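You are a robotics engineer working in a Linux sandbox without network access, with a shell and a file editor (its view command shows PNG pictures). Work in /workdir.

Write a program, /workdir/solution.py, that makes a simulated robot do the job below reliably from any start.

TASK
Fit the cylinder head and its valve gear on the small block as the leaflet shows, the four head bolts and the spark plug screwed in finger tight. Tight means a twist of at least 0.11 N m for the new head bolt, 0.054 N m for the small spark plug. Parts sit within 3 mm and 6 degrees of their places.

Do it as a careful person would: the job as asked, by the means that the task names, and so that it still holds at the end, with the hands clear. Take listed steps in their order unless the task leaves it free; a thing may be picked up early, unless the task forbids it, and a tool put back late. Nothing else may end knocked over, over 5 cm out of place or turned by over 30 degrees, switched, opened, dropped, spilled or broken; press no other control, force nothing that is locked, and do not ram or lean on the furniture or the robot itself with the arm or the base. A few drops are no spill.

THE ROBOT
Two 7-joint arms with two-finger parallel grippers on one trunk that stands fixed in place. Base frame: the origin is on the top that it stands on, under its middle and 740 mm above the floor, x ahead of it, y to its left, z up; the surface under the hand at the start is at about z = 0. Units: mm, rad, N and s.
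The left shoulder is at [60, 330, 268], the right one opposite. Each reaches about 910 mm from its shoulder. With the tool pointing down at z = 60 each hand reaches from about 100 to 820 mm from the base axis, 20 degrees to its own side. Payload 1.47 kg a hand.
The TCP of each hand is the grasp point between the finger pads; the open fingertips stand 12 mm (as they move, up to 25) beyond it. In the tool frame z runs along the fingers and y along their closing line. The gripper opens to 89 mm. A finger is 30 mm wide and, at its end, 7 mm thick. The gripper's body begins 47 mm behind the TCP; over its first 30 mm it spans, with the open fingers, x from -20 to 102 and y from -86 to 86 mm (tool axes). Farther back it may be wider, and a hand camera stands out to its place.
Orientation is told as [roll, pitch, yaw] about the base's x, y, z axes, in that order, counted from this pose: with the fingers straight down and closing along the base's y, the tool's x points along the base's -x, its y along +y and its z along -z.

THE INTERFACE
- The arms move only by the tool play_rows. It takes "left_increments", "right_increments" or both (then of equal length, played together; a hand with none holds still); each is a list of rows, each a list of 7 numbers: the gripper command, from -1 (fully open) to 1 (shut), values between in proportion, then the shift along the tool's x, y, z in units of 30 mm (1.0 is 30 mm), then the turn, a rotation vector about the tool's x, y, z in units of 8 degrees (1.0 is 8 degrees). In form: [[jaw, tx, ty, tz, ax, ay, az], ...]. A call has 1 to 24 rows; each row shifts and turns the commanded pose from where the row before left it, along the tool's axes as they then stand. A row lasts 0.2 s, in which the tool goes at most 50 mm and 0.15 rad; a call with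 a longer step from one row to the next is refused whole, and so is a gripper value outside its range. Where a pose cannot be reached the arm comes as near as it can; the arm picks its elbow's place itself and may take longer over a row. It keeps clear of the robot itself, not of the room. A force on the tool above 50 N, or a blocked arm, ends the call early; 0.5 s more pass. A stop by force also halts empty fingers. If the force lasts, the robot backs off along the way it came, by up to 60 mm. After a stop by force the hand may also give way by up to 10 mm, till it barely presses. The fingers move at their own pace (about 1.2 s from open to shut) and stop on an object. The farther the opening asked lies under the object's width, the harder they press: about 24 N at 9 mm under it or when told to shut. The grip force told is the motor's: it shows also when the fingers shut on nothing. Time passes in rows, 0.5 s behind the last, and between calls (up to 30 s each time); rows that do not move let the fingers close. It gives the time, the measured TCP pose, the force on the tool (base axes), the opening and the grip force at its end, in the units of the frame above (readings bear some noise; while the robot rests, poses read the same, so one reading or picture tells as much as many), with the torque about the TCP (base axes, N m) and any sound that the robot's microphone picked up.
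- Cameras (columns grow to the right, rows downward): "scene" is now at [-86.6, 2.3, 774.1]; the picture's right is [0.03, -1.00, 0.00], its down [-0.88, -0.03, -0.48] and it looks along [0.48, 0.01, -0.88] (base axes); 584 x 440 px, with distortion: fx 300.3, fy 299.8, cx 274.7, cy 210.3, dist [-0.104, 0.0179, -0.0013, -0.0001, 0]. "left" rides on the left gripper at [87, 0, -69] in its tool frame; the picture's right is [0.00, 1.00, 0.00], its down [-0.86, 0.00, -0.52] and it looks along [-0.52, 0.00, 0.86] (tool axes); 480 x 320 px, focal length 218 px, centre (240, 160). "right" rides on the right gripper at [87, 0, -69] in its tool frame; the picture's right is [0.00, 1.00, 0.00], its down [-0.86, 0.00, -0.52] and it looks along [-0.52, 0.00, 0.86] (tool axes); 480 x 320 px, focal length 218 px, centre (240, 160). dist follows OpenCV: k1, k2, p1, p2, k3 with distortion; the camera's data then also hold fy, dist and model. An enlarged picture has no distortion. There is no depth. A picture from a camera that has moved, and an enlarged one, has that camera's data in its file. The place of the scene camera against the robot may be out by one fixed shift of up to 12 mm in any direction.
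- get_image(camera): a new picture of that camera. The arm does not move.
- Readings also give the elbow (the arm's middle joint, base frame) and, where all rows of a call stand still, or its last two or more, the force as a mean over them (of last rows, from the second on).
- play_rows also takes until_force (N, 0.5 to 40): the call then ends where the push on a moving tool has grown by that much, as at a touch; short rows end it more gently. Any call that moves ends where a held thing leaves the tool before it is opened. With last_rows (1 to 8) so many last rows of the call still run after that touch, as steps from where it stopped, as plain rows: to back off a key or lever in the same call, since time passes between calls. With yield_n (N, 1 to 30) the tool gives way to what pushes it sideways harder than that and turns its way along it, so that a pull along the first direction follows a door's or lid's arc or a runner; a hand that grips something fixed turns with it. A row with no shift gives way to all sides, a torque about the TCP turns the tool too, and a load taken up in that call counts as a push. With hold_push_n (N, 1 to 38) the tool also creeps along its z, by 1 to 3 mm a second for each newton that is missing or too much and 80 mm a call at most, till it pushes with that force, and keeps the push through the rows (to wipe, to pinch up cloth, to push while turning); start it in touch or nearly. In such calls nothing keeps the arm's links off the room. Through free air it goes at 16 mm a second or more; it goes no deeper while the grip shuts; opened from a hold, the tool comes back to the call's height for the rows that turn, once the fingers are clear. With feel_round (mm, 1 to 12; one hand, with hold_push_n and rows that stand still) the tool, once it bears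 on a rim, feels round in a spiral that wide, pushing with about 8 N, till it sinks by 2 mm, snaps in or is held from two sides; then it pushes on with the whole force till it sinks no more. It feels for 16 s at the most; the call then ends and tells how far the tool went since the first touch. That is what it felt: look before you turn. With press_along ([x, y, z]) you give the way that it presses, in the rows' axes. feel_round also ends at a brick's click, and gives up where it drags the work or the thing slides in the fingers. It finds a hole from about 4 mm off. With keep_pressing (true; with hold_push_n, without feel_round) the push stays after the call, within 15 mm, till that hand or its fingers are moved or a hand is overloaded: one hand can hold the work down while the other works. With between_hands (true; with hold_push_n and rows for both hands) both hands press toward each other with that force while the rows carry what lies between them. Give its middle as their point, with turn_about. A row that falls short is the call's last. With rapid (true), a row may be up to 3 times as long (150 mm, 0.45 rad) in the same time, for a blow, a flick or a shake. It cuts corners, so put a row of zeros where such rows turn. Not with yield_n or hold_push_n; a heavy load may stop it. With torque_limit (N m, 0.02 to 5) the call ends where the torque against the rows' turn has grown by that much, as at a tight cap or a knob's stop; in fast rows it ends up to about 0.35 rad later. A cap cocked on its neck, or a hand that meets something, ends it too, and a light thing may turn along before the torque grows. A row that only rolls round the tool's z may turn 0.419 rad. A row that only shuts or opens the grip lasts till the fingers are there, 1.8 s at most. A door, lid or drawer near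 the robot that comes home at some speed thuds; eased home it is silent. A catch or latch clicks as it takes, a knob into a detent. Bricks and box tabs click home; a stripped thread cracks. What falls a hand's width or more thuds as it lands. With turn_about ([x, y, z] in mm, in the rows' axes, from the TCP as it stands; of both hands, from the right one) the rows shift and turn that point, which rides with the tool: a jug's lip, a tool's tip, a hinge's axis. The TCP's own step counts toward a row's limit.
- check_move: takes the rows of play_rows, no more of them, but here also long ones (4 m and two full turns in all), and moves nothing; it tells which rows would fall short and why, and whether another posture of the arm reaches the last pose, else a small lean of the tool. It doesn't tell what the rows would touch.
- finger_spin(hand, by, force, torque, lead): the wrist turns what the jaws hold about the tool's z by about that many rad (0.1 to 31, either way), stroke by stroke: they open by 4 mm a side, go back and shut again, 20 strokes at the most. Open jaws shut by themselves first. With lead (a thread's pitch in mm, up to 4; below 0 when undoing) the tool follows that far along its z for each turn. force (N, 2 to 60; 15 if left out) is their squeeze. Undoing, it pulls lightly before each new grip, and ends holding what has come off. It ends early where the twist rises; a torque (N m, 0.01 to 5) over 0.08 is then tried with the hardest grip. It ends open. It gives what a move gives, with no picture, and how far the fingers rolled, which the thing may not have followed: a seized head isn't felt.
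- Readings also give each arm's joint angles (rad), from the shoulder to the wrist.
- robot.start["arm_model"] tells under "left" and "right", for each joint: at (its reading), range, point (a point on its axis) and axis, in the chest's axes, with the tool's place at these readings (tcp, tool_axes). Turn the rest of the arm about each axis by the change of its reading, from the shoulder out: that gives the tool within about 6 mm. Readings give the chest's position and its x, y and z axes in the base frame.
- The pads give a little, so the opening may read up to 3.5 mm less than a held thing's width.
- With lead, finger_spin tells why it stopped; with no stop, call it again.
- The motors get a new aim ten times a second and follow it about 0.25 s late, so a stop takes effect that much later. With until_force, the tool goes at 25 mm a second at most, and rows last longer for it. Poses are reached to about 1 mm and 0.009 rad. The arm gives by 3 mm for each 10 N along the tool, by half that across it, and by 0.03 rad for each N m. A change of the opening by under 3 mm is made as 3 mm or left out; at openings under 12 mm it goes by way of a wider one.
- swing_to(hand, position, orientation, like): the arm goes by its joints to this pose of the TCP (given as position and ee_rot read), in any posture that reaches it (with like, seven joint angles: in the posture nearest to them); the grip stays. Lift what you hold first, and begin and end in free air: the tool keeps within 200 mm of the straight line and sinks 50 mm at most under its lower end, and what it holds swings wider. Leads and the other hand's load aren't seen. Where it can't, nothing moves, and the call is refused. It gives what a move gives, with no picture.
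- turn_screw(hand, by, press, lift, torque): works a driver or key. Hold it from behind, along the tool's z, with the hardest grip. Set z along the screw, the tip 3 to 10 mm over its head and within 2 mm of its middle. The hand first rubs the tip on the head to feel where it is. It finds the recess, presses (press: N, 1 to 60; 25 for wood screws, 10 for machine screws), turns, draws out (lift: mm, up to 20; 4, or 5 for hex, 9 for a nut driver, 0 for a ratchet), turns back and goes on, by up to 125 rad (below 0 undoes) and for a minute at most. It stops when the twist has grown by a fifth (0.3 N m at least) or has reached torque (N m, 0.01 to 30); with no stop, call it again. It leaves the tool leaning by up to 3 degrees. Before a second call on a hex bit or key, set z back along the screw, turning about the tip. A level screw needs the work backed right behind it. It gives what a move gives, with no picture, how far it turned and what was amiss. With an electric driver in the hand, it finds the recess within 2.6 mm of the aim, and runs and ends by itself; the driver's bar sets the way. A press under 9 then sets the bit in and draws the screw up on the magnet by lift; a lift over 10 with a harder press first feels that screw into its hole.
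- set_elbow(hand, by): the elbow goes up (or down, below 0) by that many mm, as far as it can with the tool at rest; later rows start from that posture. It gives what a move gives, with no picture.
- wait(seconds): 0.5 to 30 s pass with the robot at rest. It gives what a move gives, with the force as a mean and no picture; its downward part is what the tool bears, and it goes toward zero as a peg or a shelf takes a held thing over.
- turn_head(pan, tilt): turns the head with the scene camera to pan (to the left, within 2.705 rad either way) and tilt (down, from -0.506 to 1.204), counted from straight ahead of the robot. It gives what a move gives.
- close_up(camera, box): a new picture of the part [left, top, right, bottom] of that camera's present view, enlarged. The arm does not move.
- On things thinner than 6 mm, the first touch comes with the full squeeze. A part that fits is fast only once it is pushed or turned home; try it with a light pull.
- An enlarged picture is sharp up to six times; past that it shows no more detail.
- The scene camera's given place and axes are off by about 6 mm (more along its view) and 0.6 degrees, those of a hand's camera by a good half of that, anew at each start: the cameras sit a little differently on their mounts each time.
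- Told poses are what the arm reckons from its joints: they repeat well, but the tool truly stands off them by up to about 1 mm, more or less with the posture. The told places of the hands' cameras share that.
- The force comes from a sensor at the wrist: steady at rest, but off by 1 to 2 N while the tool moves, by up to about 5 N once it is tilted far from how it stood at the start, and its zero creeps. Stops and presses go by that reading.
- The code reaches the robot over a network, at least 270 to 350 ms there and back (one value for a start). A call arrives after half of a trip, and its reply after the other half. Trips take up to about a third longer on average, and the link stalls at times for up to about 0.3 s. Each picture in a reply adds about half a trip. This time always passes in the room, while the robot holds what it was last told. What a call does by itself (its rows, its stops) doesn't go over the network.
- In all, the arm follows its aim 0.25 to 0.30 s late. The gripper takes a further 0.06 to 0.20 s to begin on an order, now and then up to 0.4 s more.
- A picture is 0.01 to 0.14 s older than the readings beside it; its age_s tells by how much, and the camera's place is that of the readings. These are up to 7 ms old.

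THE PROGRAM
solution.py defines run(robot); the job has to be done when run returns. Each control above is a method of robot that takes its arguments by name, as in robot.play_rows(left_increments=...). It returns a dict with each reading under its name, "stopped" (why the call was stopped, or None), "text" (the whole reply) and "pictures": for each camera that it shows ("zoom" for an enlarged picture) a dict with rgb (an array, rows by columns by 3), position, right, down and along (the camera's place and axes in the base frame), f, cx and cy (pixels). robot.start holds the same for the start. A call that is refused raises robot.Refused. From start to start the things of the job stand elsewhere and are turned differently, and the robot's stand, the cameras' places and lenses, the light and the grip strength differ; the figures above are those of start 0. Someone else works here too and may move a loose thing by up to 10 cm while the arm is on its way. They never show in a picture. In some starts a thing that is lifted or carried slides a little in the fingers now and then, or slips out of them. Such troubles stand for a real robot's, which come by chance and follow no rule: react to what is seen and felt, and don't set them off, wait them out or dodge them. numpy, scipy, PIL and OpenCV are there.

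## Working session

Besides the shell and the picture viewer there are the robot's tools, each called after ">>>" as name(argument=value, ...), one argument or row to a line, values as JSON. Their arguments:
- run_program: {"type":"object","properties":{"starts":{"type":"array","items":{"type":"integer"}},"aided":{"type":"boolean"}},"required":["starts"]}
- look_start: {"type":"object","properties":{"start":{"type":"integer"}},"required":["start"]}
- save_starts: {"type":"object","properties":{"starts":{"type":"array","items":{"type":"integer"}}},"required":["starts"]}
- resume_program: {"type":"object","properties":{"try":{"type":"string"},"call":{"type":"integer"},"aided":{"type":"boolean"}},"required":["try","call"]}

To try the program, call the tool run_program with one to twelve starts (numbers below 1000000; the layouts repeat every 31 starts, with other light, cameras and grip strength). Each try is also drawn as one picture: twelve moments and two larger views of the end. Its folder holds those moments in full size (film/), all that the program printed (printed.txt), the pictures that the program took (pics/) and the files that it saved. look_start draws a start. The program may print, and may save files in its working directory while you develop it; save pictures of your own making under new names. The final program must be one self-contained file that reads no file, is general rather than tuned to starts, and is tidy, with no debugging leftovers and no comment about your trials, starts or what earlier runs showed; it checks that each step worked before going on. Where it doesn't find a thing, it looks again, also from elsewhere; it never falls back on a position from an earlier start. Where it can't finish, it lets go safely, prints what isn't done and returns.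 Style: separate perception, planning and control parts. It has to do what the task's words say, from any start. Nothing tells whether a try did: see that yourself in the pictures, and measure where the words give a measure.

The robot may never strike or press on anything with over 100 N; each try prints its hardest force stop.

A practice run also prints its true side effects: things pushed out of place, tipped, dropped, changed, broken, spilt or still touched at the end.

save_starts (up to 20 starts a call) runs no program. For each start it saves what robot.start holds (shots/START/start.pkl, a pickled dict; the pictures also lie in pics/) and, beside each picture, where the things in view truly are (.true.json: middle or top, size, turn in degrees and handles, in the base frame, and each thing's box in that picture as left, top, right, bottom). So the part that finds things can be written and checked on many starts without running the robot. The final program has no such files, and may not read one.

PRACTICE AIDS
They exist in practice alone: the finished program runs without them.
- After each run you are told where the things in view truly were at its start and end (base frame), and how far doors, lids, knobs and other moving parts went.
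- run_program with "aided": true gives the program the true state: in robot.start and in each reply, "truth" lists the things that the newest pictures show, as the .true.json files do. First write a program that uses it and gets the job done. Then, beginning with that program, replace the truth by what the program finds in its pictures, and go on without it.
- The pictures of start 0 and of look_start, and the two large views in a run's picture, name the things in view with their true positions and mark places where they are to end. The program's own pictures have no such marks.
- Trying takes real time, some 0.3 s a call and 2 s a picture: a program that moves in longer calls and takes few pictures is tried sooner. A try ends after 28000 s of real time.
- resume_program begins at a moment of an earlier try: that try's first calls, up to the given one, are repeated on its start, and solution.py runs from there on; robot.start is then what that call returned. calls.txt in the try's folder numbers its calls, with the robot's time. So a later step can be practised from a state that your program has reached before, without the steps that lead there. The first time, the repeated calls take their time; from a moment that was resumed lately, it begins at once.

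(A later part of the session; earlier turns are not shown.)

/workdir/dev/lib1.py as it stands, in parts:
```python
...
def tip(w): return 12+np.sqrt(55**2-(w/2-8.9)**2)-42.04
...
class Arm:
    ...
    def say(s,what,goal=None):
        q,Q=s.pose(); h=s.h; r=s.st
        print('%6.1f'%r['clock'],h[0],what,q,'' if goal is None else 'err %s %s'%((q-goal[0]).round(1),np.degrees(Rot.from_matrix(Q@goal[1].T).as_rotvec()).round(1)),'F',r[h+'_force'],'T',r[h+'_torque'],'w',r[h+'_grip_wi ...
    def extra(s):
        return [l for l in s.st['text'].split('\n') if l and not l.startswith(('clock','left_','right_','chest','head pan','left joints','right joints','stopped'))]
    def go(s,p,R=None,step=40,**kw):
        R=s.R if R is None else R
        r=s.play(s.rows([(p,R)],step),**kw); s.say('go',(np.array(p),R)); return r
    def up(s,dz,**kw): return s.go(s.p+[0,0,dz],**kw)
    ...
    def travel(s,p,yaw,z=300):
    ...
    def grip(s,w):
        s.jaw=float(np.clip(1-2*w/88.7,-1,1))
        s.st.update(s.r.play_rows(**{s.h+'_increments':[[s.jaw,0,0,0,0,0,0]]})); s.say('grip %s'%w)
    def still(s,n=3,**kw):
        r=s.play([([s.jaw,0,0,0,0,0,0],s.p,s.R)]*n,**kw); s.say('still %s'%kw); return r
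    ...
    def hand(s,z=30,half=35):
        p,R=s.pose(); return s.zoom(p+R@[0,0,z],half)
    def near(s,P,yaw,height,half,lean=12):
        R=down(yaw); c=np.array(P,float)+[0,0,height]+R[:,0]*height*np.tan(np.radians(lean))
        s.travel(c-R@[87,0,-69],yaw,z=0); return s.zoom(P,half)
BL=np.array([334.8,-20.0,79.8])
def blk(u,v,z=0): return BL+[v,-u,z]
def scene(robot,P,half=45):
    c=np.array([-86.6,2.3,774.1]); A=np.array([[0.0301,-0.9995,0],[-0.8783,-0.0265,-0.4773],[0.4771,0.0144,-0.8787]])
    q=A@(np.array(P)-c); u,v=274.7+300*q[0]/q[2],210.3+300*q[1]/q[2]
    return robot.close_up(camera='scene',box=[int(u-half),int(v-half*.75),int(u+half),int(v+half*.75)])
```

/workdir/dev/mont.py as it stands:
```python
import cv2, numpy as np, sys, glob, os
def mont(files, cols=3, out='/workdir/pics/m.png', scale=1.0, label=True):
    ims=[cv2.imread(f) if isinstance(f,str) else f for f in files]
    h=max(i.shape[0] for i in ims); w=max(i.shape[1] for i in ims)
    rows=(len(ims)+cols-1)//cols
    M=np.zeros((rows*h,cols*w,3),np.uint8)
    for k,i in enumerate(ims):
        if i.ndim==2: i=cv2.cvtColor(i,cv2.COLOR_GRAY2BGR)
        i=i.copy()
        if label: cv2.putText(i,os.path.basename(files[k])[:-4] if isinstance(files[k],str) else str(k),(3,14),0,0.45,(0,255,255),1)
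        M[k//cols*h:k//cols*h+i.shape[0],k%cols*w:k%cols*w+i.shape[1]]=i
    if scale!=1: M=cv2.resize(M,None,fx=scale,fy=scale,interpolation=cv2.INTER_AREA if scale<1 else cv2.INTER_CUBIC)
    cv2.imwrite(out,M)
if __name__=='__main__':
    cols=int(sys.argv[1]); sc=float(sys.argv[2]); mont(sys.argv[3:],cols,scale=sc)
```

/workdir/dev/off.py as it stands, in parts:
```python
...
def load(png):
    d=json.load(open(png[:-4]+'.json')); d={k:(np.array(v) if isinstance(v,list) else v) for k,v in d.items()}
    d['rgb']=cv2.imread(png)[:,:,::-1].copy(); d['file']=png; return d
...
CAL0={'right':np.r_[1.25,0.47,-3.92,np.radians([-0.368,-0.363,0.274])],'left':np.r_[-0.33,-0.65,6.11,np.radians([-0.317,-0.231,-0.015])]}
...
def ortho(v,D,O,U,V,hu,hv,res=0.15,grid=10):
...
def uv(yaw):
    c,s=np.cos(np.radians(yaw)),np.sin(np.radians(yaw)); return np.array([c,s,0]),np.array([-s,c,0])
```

View /workdir/pics/m.png

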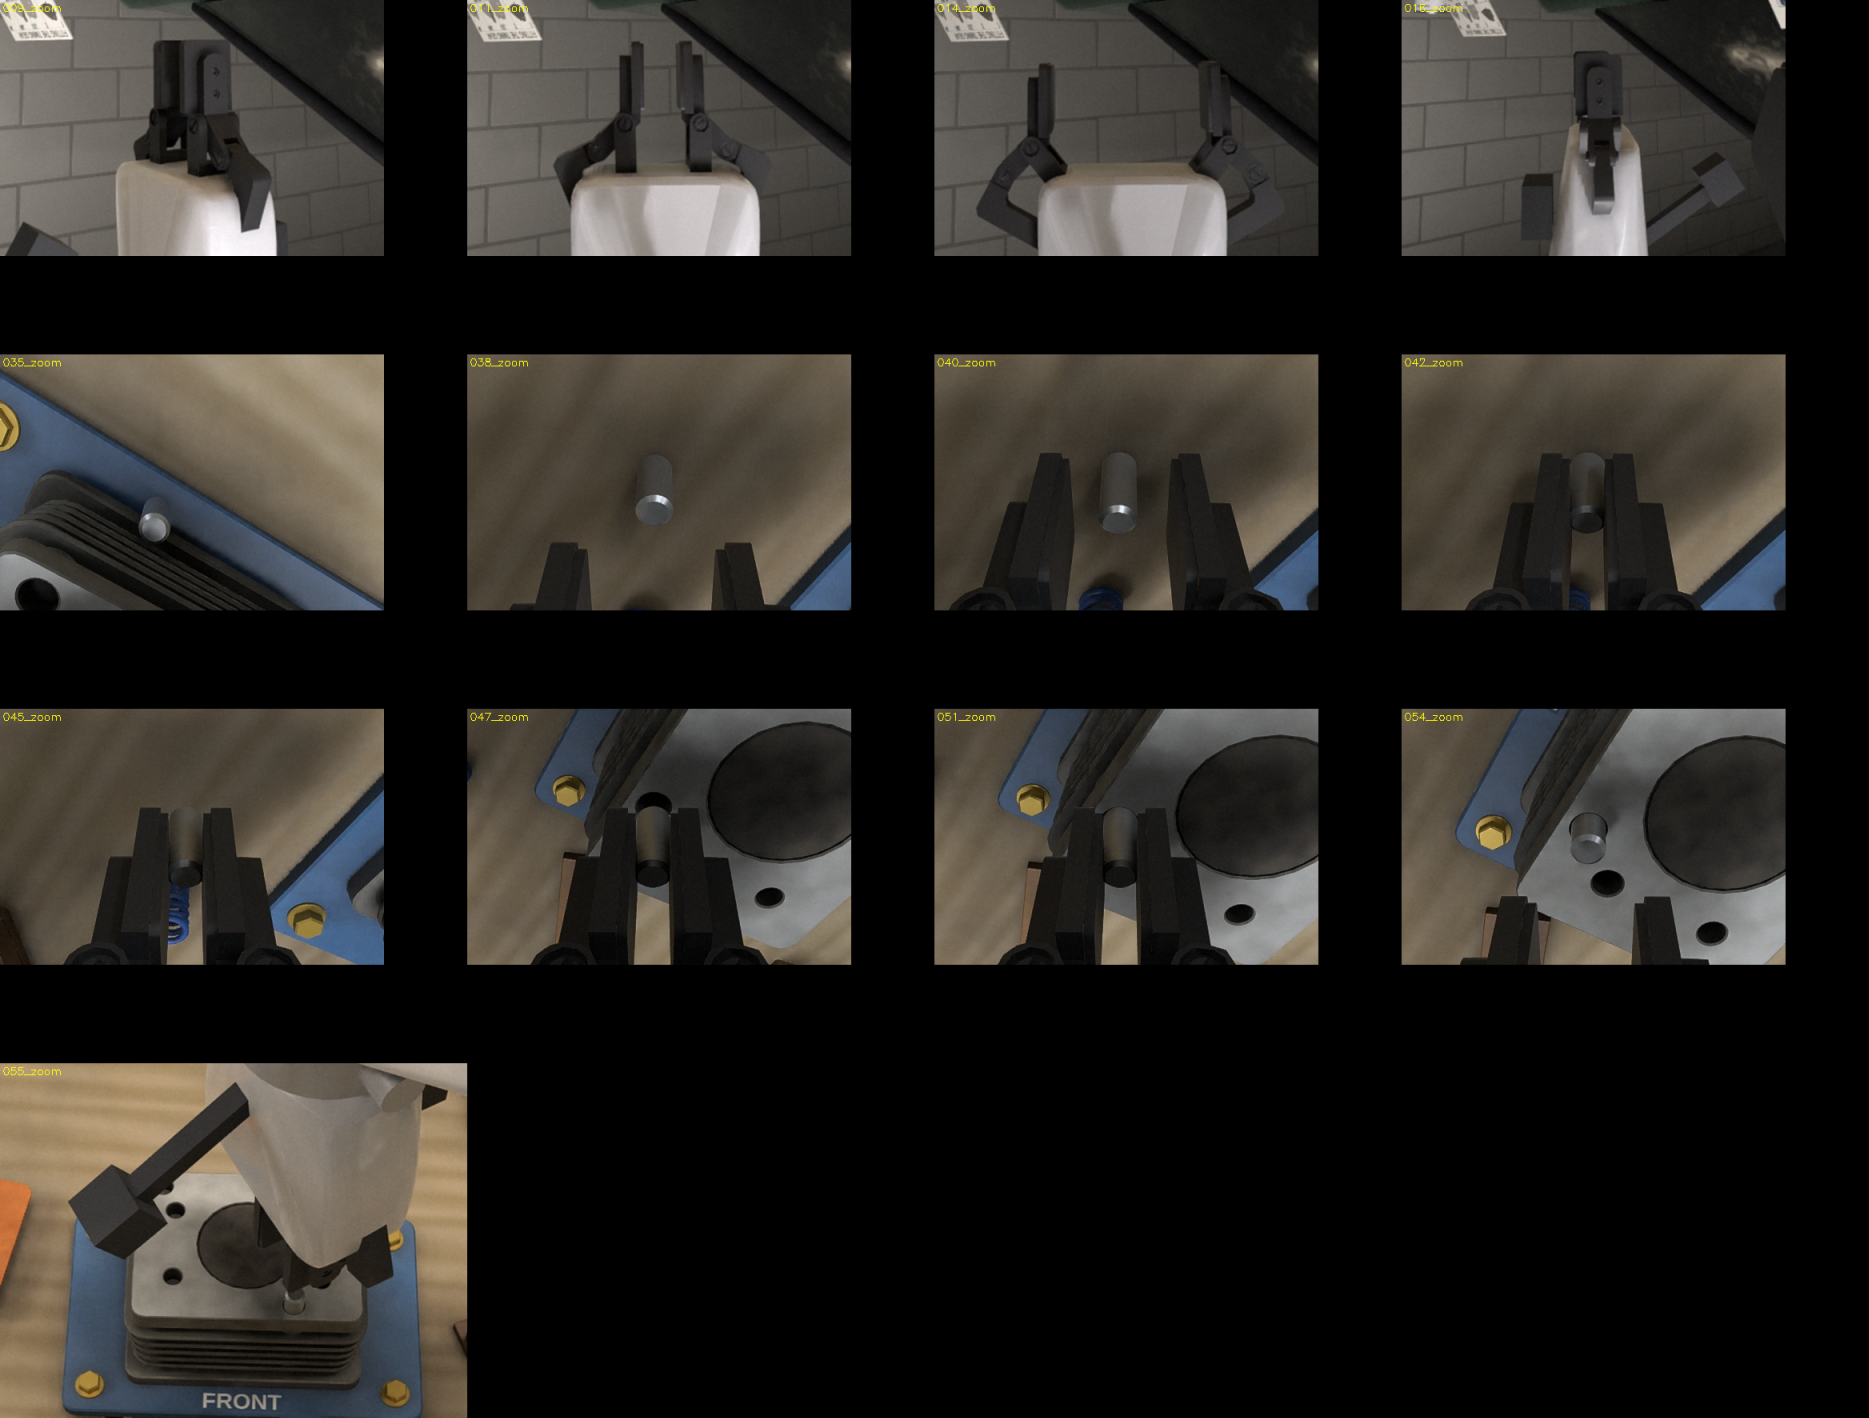

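```bash
cd /workdir; cut -c1-330 runs/009_start0/printed.txt | sed -n 9,19p; cat > dev/t2.py <<'EOF'
import sys; sys.path.insert(0,'/workdir/dev')
from off import *
from mont import mont
L=lambda n,r='009': load(f'/workdir/runs/{r}_start0/pics/{n:03d}_zoom.png')
Z=np.array([0,0,1.])
D=CAL0['right']; U,V=uv(-90); B=np.array([334.8,-20,0])
ims=[ortho(L(35),D,B+50*V-20*U+z*Z,U,V,40,30,0.13) for z in (6,30)]
ims+=[ortho(L(12,'005'),D,B+50*V-20*U+z*Z,U,V,40,30,0.13) for z in (30,)]
ims+=[ortho(L(49,'005'),D,B+z*Z,U,V,100,75,0.325) for z in (6,)]
D=CAL0['left']; U,V=uv(-60)
ims+=[ortho(L(n),D,[350,-120,330],-V,Z,100,75,0.325) for n in (11,14)]
ims+=[ortho(L(n),D,[350,-120,350],-V,Z,120,90,0.39) for n in (16,)]
mont(ims,3)
EOF
python3 dev/t2.py
```

```text
  22.6 r go [ 349.8 -120.1  300.3] err [-0.2 -0.1  0.3] [-0.1 -0.1 -0. ] F [-0.2, -0.1, 0.0] T [0.02, -0.03, -0.01] w 88.0 0.0  []
  26.0 l go [250.2 300.3 330.6] err [0.2 0.3 0.6] [-0.1 -0.   0.1] F [0.0, -0.2, 0.2] T [0.02, 0.0, 0.0] w 88.7 0.0  []
  29.7 l travel [249.4 399.9 330. ] err [-0.6 -0.1  0. ] [-0.2  0.1 -0.2] F [0.2, -0.1, 0.1] T [0.03, 0.01, 0.0] w 88.7 0.1  []
  31.9 r grip 0 [ 349.8 -120.   300.2]  F [-0.3, 0.0, -0.1] T [0.0, -0.04, -0.01] w 0.0 19.5  []
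  36.1 r travel [257.5 -58.9  49. ] err [-2.5  1.1  9. ] [-0.7 -0.2  0.6] F [-5.3, -0.7, 5.7] T [0.06, -0.27, -0.01] w 7.8 0.1 stopped in row 15 (right hand): the force on the tool passed its limit at 50 N (the readings are from after the stop); the commanded pose is now the measured one ['stops so far: 1, the hardest at 50 N']
  37.3 r go [259.5 -59.5  48.6] err [-0.5  0.5 33.6] [ 0.1  0.3 -0.2] F [-0.2, 0.1, 0.5] T [0.0, -0.02, 0.0] w 0.0 0.0 stopped in row 1 (right hand): the force on the tool changed by as much as was asked; the commanded pose now lies on the row's line, as far along as the tool got ['stops so far: 1, the hardest at 50 N']
  38.8 r still {} [259.4 -59.5  48.6]  F [-0.3, -0.3, 0.5] T [0.03, -0.06, -0.01] w 0.0 0.0  ['stops so far: 1, the hardest at 50 N']
  39.8 r go [259.5 -59.9  58.7] err [ 0.  -0.4  0.1] [0. 0. 0.] F [0.1, -0.1, 0.1] T [0.02, 0.03, -0.01] w 0.0 0.1  ['stops so far: 1, the hardest at 50 N']
  43.3 r travel [299.8 -19.9 120.5] err [0.  0.1 0.7] [-0.2  0.  -0. ] F [-0.2, -0.1, 0.3] T [0.02, -0.03, 0.0] w 0.0 0.0  ['stops so far: 1, the hardest at 50 N']
  45.1 r go [299.5 -20.7 104.5] err [-0.3 -0.7  9.7] [-0.1  0.  -0. ] F [-0.4, -0.6, 1.7] T [0.01, 0.03, 0.01] w 0.0 0.1 stopped in row 1 (right hand): the force on the tool changed by as much as was asked; the commanded pose now lies on the row's line, as far along as the tool got ['stops so far: 1, the hardest at 50 N']
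  46.6 r still {} [299.6 -20.5 104.5]  F [0.0, -0.1, 0.8] T [0.0, 0.03, 0.0] w 0.0 0.0  ['stops so far: 1, the hardest at 50 N']
```

View /workdir/pics/m.png

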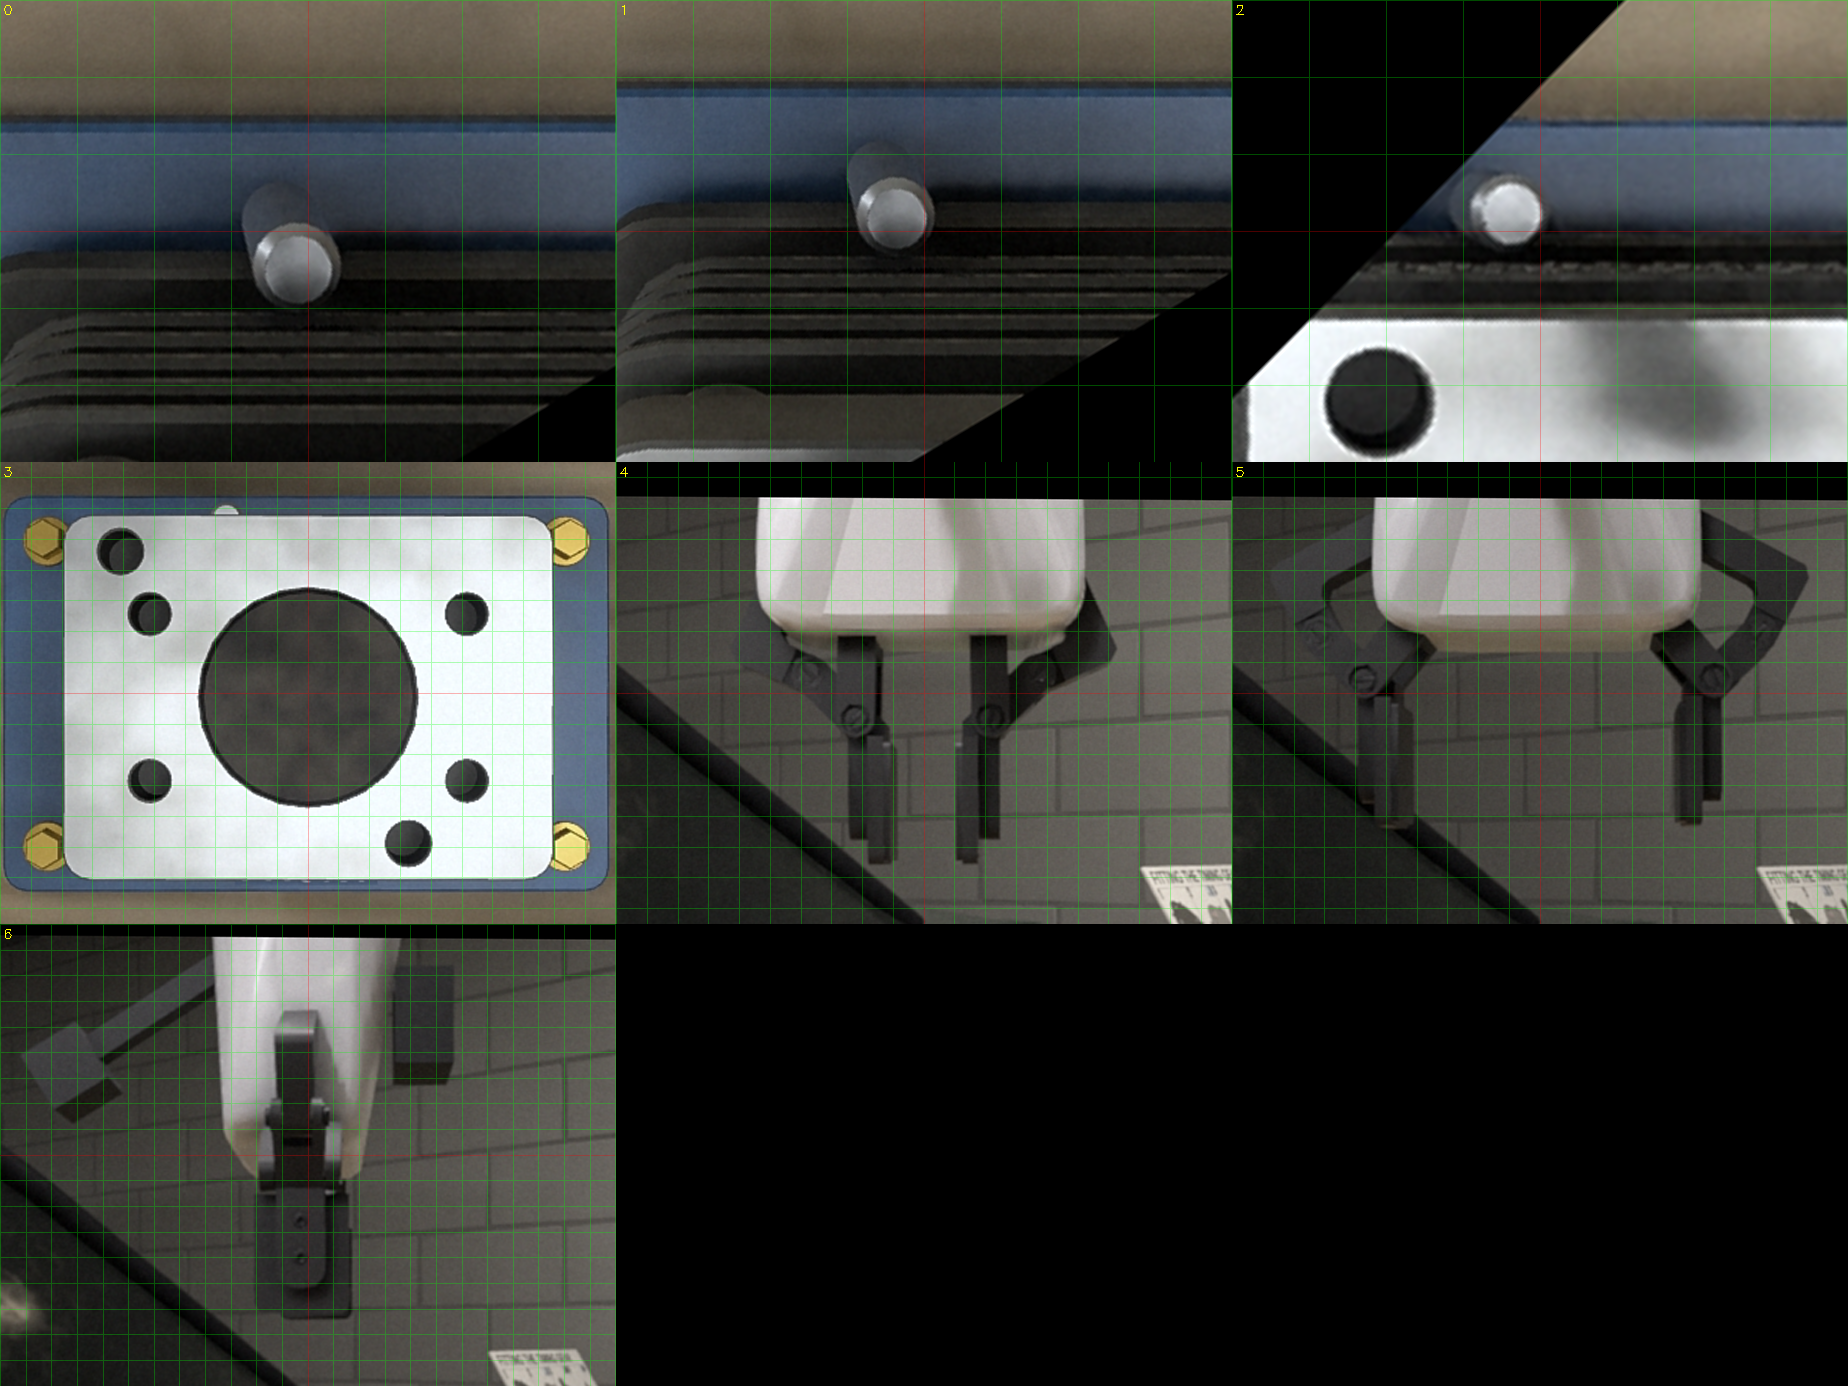

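```bash
cd /workdir; sed -i "s/'left joints','right joints','stopped'/'left joints','right joints','stopped','stops so'/; s/r\['stopped'\] or ''/(r['stopped'] or '')[:75]/" dev/lib1.py; cat > dev/e8.py <<'EOF'
def run(robot):
    st=dict(robot.start); L=Arm(robot,'left',st); a=Arm(robot,'right',st)
    a.grip(22)
    P=blk(-24,52,0); P[2]=6
    a.travel(P+[12,0,130],180); a.hand(70); a.go(P+[12,0,tip(10)+14],until_force=5); a.hand(); a.grip(0); a.hand(); a.go(a.p+[3,0,3]); a.up(100); a.hand()
    a.travel(blk(-45,35+12,tip(10)+14+5),180,z=0); a.hand()
    a.go(blk(-45,47,tip(10)+2.5),until_force=10); a.still(); a.hand()
    a.grip(20); a.up(40); a.hand(70)
    a.travel([250,-400,300],-90)
    a=L
    U=np.array([np.cos(np.radians(-101)),np.sin(np.radians(-101)),0]); V=np.array([-U[1],U[0],0])
    G=np.array([379,169,14.])
    a.grip(40)
    # closing line along v; the web at the back
    g=G+V*32.6
    a.travel(g+[0,0,80],-101+180); a.hand(70,60); a.go(g+[0,0,tip(23)-4],until_force=5); a.hand(30,60); a.grip(0); a.hand(30,60); a.up(30); a.hand(30,60)
    a.travel(blk(0,32.6,tip(23)-4+20),90); a.hand(30,60); scene(robot,BL)
    a.go(blk(0,32.6,tip(23)-4+4.5),until_force=5); a.still(); a.hand(30,60)
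    a.grip(32); a.up(60); a.hand(80,70); 
    a.near([379,169,10],79,200,60)
    a.near(BL,90,200,60)
    # head
    H=np.array([203,218,0.])
    a.grip(46)
    a.travel(H+[0,0,120],-145+180); a.hand(90,60); a.go(H+[0,0,tip(30)+22],until_force=5); a.grip(0); a.hand(30,60); a.up(30); a.still(); a.hand(30,60)
    a.travel(blk(0,0,2+tip(30)+22+16),90); a.still(); a.hand(30,60); scene(robot,BL)
    a.go(blk(0,0,2+tip(30)+22-1),until_force=15); a.still(); a.hand(30,60)
    a.grip(44); a.up(60); a.near(BL+[0,0,30],90,200,60); scene(robot,BL)
EOF
cat dev/lib1.py dev/e8.py > solution.py; tail -2 runs/009_start0/calls.txt
```

```text
43 74.3 s close_up
44 74.8 s close_up
```

>>> resume_program(
  try="009_start0",
  call=44,
  aided=true,
)

```text
start 0: the program ran to its end; ended at 172 s after 62 calls; force stops 1, the hardest at 50 N; side effects: none; picture: runs/010_start0/film.png
truly, at the start (base frame, mm): head dowel middle [208.0, -68.0, 12.0], turned 165.0 degrees; head gasket middle [379.0, 169.0, 15.0], turned -101.0 degrees; small cylinder head middle [203.0, 218.0, 23.0], turned -145.0 degrees; valve spring middle [478.0, -379.0, 11.0], turned -134.0 degrees; bucket tappet middle [297.0, -427.0, 8.0], turned 126.0 degrees; valve spring middle [234.0, -126.0, 11.0], turned -9.0 degrees; bucket tappet middle [353.0, -342.0, 8.0], turned -39.0 degrees; short camshaft middle [312.0, 454.0, 17.0], turned 2.0 degrees; camshaft cap middle [494.0, 225.0, 7.0], turned -9.0 degrees; camshaft cap middle [411.0, 307.0, 7.0], turned -21.0 degrees; head washer middle [325.0, -164.0, 16.0], turned -69.0 degrees; head washer middle [340.0, -203.0, 16.0], turned -69.0 degrees; head washer middle [355.0, -242.0, 16.0], turned -69.0 degrees; head washer middle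 [369.0, -281.0, 16.0], turned -69.0 degrees; new head bolt middle [488.0, -184.0, 49.0], turned -86.0 degrees; new head bolt middle [491.0, -232.0, 49.0], turned -69.0 degrees
truly, at the end (base frame, mm): head dowel middle [300.0, -44.0, 80.0], turned 169.0 degrees; head gasket middle [335.0, -21.0, 81.0], turned -90.0 degrees; small cylinder head middle [334.0, -20.0, 105.0], turned -90.0 degrees; valve spring middle [478.0, -379.0, 11.0], turned -134.0 degrees; bucket tappet middle [297.0, -427.0, 8.0], turned 126.0 degrees; valve spring middle [234.0, -126.0, 11.0], turned -9.0 degrees; bucket tappet middle [353.0, -342.0, 8.0], turned -39.0 degrees; short camshaft middle [312.0, 454.0, 17.0], turned 2.0 degrees; camshaft cap middle [494.0, 225.0, 7.0], turned -9.0 degrees; camshaft cap middle [411.0, 307.0, 7.0], turned -21.0 degrees; head washer middle [325.0, -164.0, 16.0], turned -69.0 degrees; head washer middle [340.0, -203.0, 16.0], turned -69.0 degrees; head washer middle [355.0, -242.0, 16.0], turned -69.0 degrees; head washer middle [369.0, -281.0, 16.0], turned -69.0 degrees; new head bolt middle [488.0, -184.0, 49.0], turned -86.0 degrees; new head bolt middle [491.0, -232.0, 49.0], turned -69.0 degrees
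0.3 0.0  []
 118.6 l grip 0 [410.4 163.4  35. ]  F [0.5, -0.3, 0.1] T [0.07, 0.04, -0.01] w 23.2 23.9  []
 120.2 l go [409.9 162.7  64.7] err [-1.1 -0.1 -0.2] [0.1 0.1 0.1] F [0.0, 0.0, -1.3] T [-0.01, -0.02, 0.0] w 23.2 23.4  []
 124.9 l travel [365.4 -20.6 120.2] err [-2.  -0.6 -0.5] [-0.2  0.1  0. ] F [0.4, 0.1, -0.8] T [-0.01, 0.02, 0.0] w 23.2 23.8  []
 127.3 l go [366.6 -20.1 105.4] err [-0.8 -0.1  0.2] [-0.1  0.   0. ] F [0.3, 0.0, 0.7] T [0.1, 0.06, 0.01] w 23.2 23.7  []
 128.8 l still {} [366.6 -20.1 105.4]  F [0.7, -0.8, 1.3] T [0.1, 0.03, 0.0] w 23.2 23.9  []
 130.8 l grip 32 [366.4 -19.9 105. ]  F [0.5, -0.3, 0.5] T [0.06, 0.08, 0.01] w 32.5 0.0  []
 132.1 l go [366.1 -20.  164.6] err [-1.3  0.  -0.6] [-0.3 -0.   0. ] F [0.2, -0.1, 0.2] T [0.02, 0.04, 0.0] w 32.5 0.0  []
 135.4 l travel [387.  212.8 140.2] err [-0.5  0.1 -0.8] [0.  0.  0.1] F [0.1, -0.4, 0.5] T [0.06, 0.02, 0.01] w 32.5 0.1  []
 139.0 l travel [334.1  23.5 210.7] err [-0.7 -1.  -0.1] [0.1 0.1 0. ] F [0.2, -0.4, 0.3] T [0.05, 0.03, 0.02] w 32.5 0.0  []
 141.0 l grip 46 [334.2  24.  210.6]  F [0.0, -0.4, 0.3] T [0.05, -0.01, 0.02] w 46.5 0.0  []
 144.7 l travel [202.1 218.4 119.5] err [-0.9  0.4 -0.5] [0.2 0.1 0. ] F [0.1, -0.5, -0.2] T [0.07, 0.03, 0.01] w 46.5 0.1  []
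 149.8 l go [202.5 218.3  46.3] err [-0.5  0.3 -0.3] [ 0.1 -0.  -0. ] F [0.1, -0.6, 0.3] T [0.1, 0.03, 0.01] w 46.5 0.0  []
 151.5 l grip 0 [202.9 218.1  46.5]  F [0.6, -0.7, 1.1] T [0.22, 0.14, 0.05] w 30.7 24.2  []
 153.8 l go [203.9 218.5  76.8] err [0.9 0.5 0.2] [ 0.  -0.1 -0. ] F [0.2, -0.3, -5.6] T [0.04, 0.02, 0.0] w 30.7 23.9  []
 155.3 l still {} [203.8 218.5  76.7]  F [0.0, -0.4, -5.5] T [0.05, -0.01, 0.01] w 30.7 23.7  []
 160.6 l travel [333.6 -20.7 144.1] err [-1.2 -0.7 -0.3] [0.2 0.1 0. ] F [-0.1, -0.3, -5.5] T [0.06, 0.0, 0.01] w 30.7 23.8  []
 162.1 l still {} [333.8 -20.6 144.1]  F [0.1, -0.4, -5.6] T [0.07, 0.03, 0.02] w 30.7 23.8  []
 164.7 l go [334.  -20.7 128. ] err [-0.8 -0.7  0.6] [ 0.1 -0.  -0.1] F [1.3, -0.7, -4.1] T [0.08, -0.1, -0.02] w 30.7 24.0  []
 166.2 l still {} [334.  -20.7 128. ]  F [1.3, -0.5, -3.9] T [0.07, -0.03, 0.02] w 30.7 24.1  []
 168.1 l grip 44 [334.2 -20.5 126.9]  F [0.0, -0.4, 0.0] T [0.06, 0.0, 0.02] w 44.0 0.1  []
 169.4 l go [334.  -20.  186.9] err [-0.8  0.  -0.5] [ 0.1 -0.  -0.1] F [0.2, -0.2, -0.1] T [0.02, 0.04, 0.01] w 44.0 0.0  []
 171.1 l travel [334.1  23.3 241.3] err [-0.7 -1.2  0.5] [ 0.  -0.1  0. ] F [0.6, -0.4, 0.6] T [0.02, 0.07, 0.01] w 44.0 0.1  []
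```

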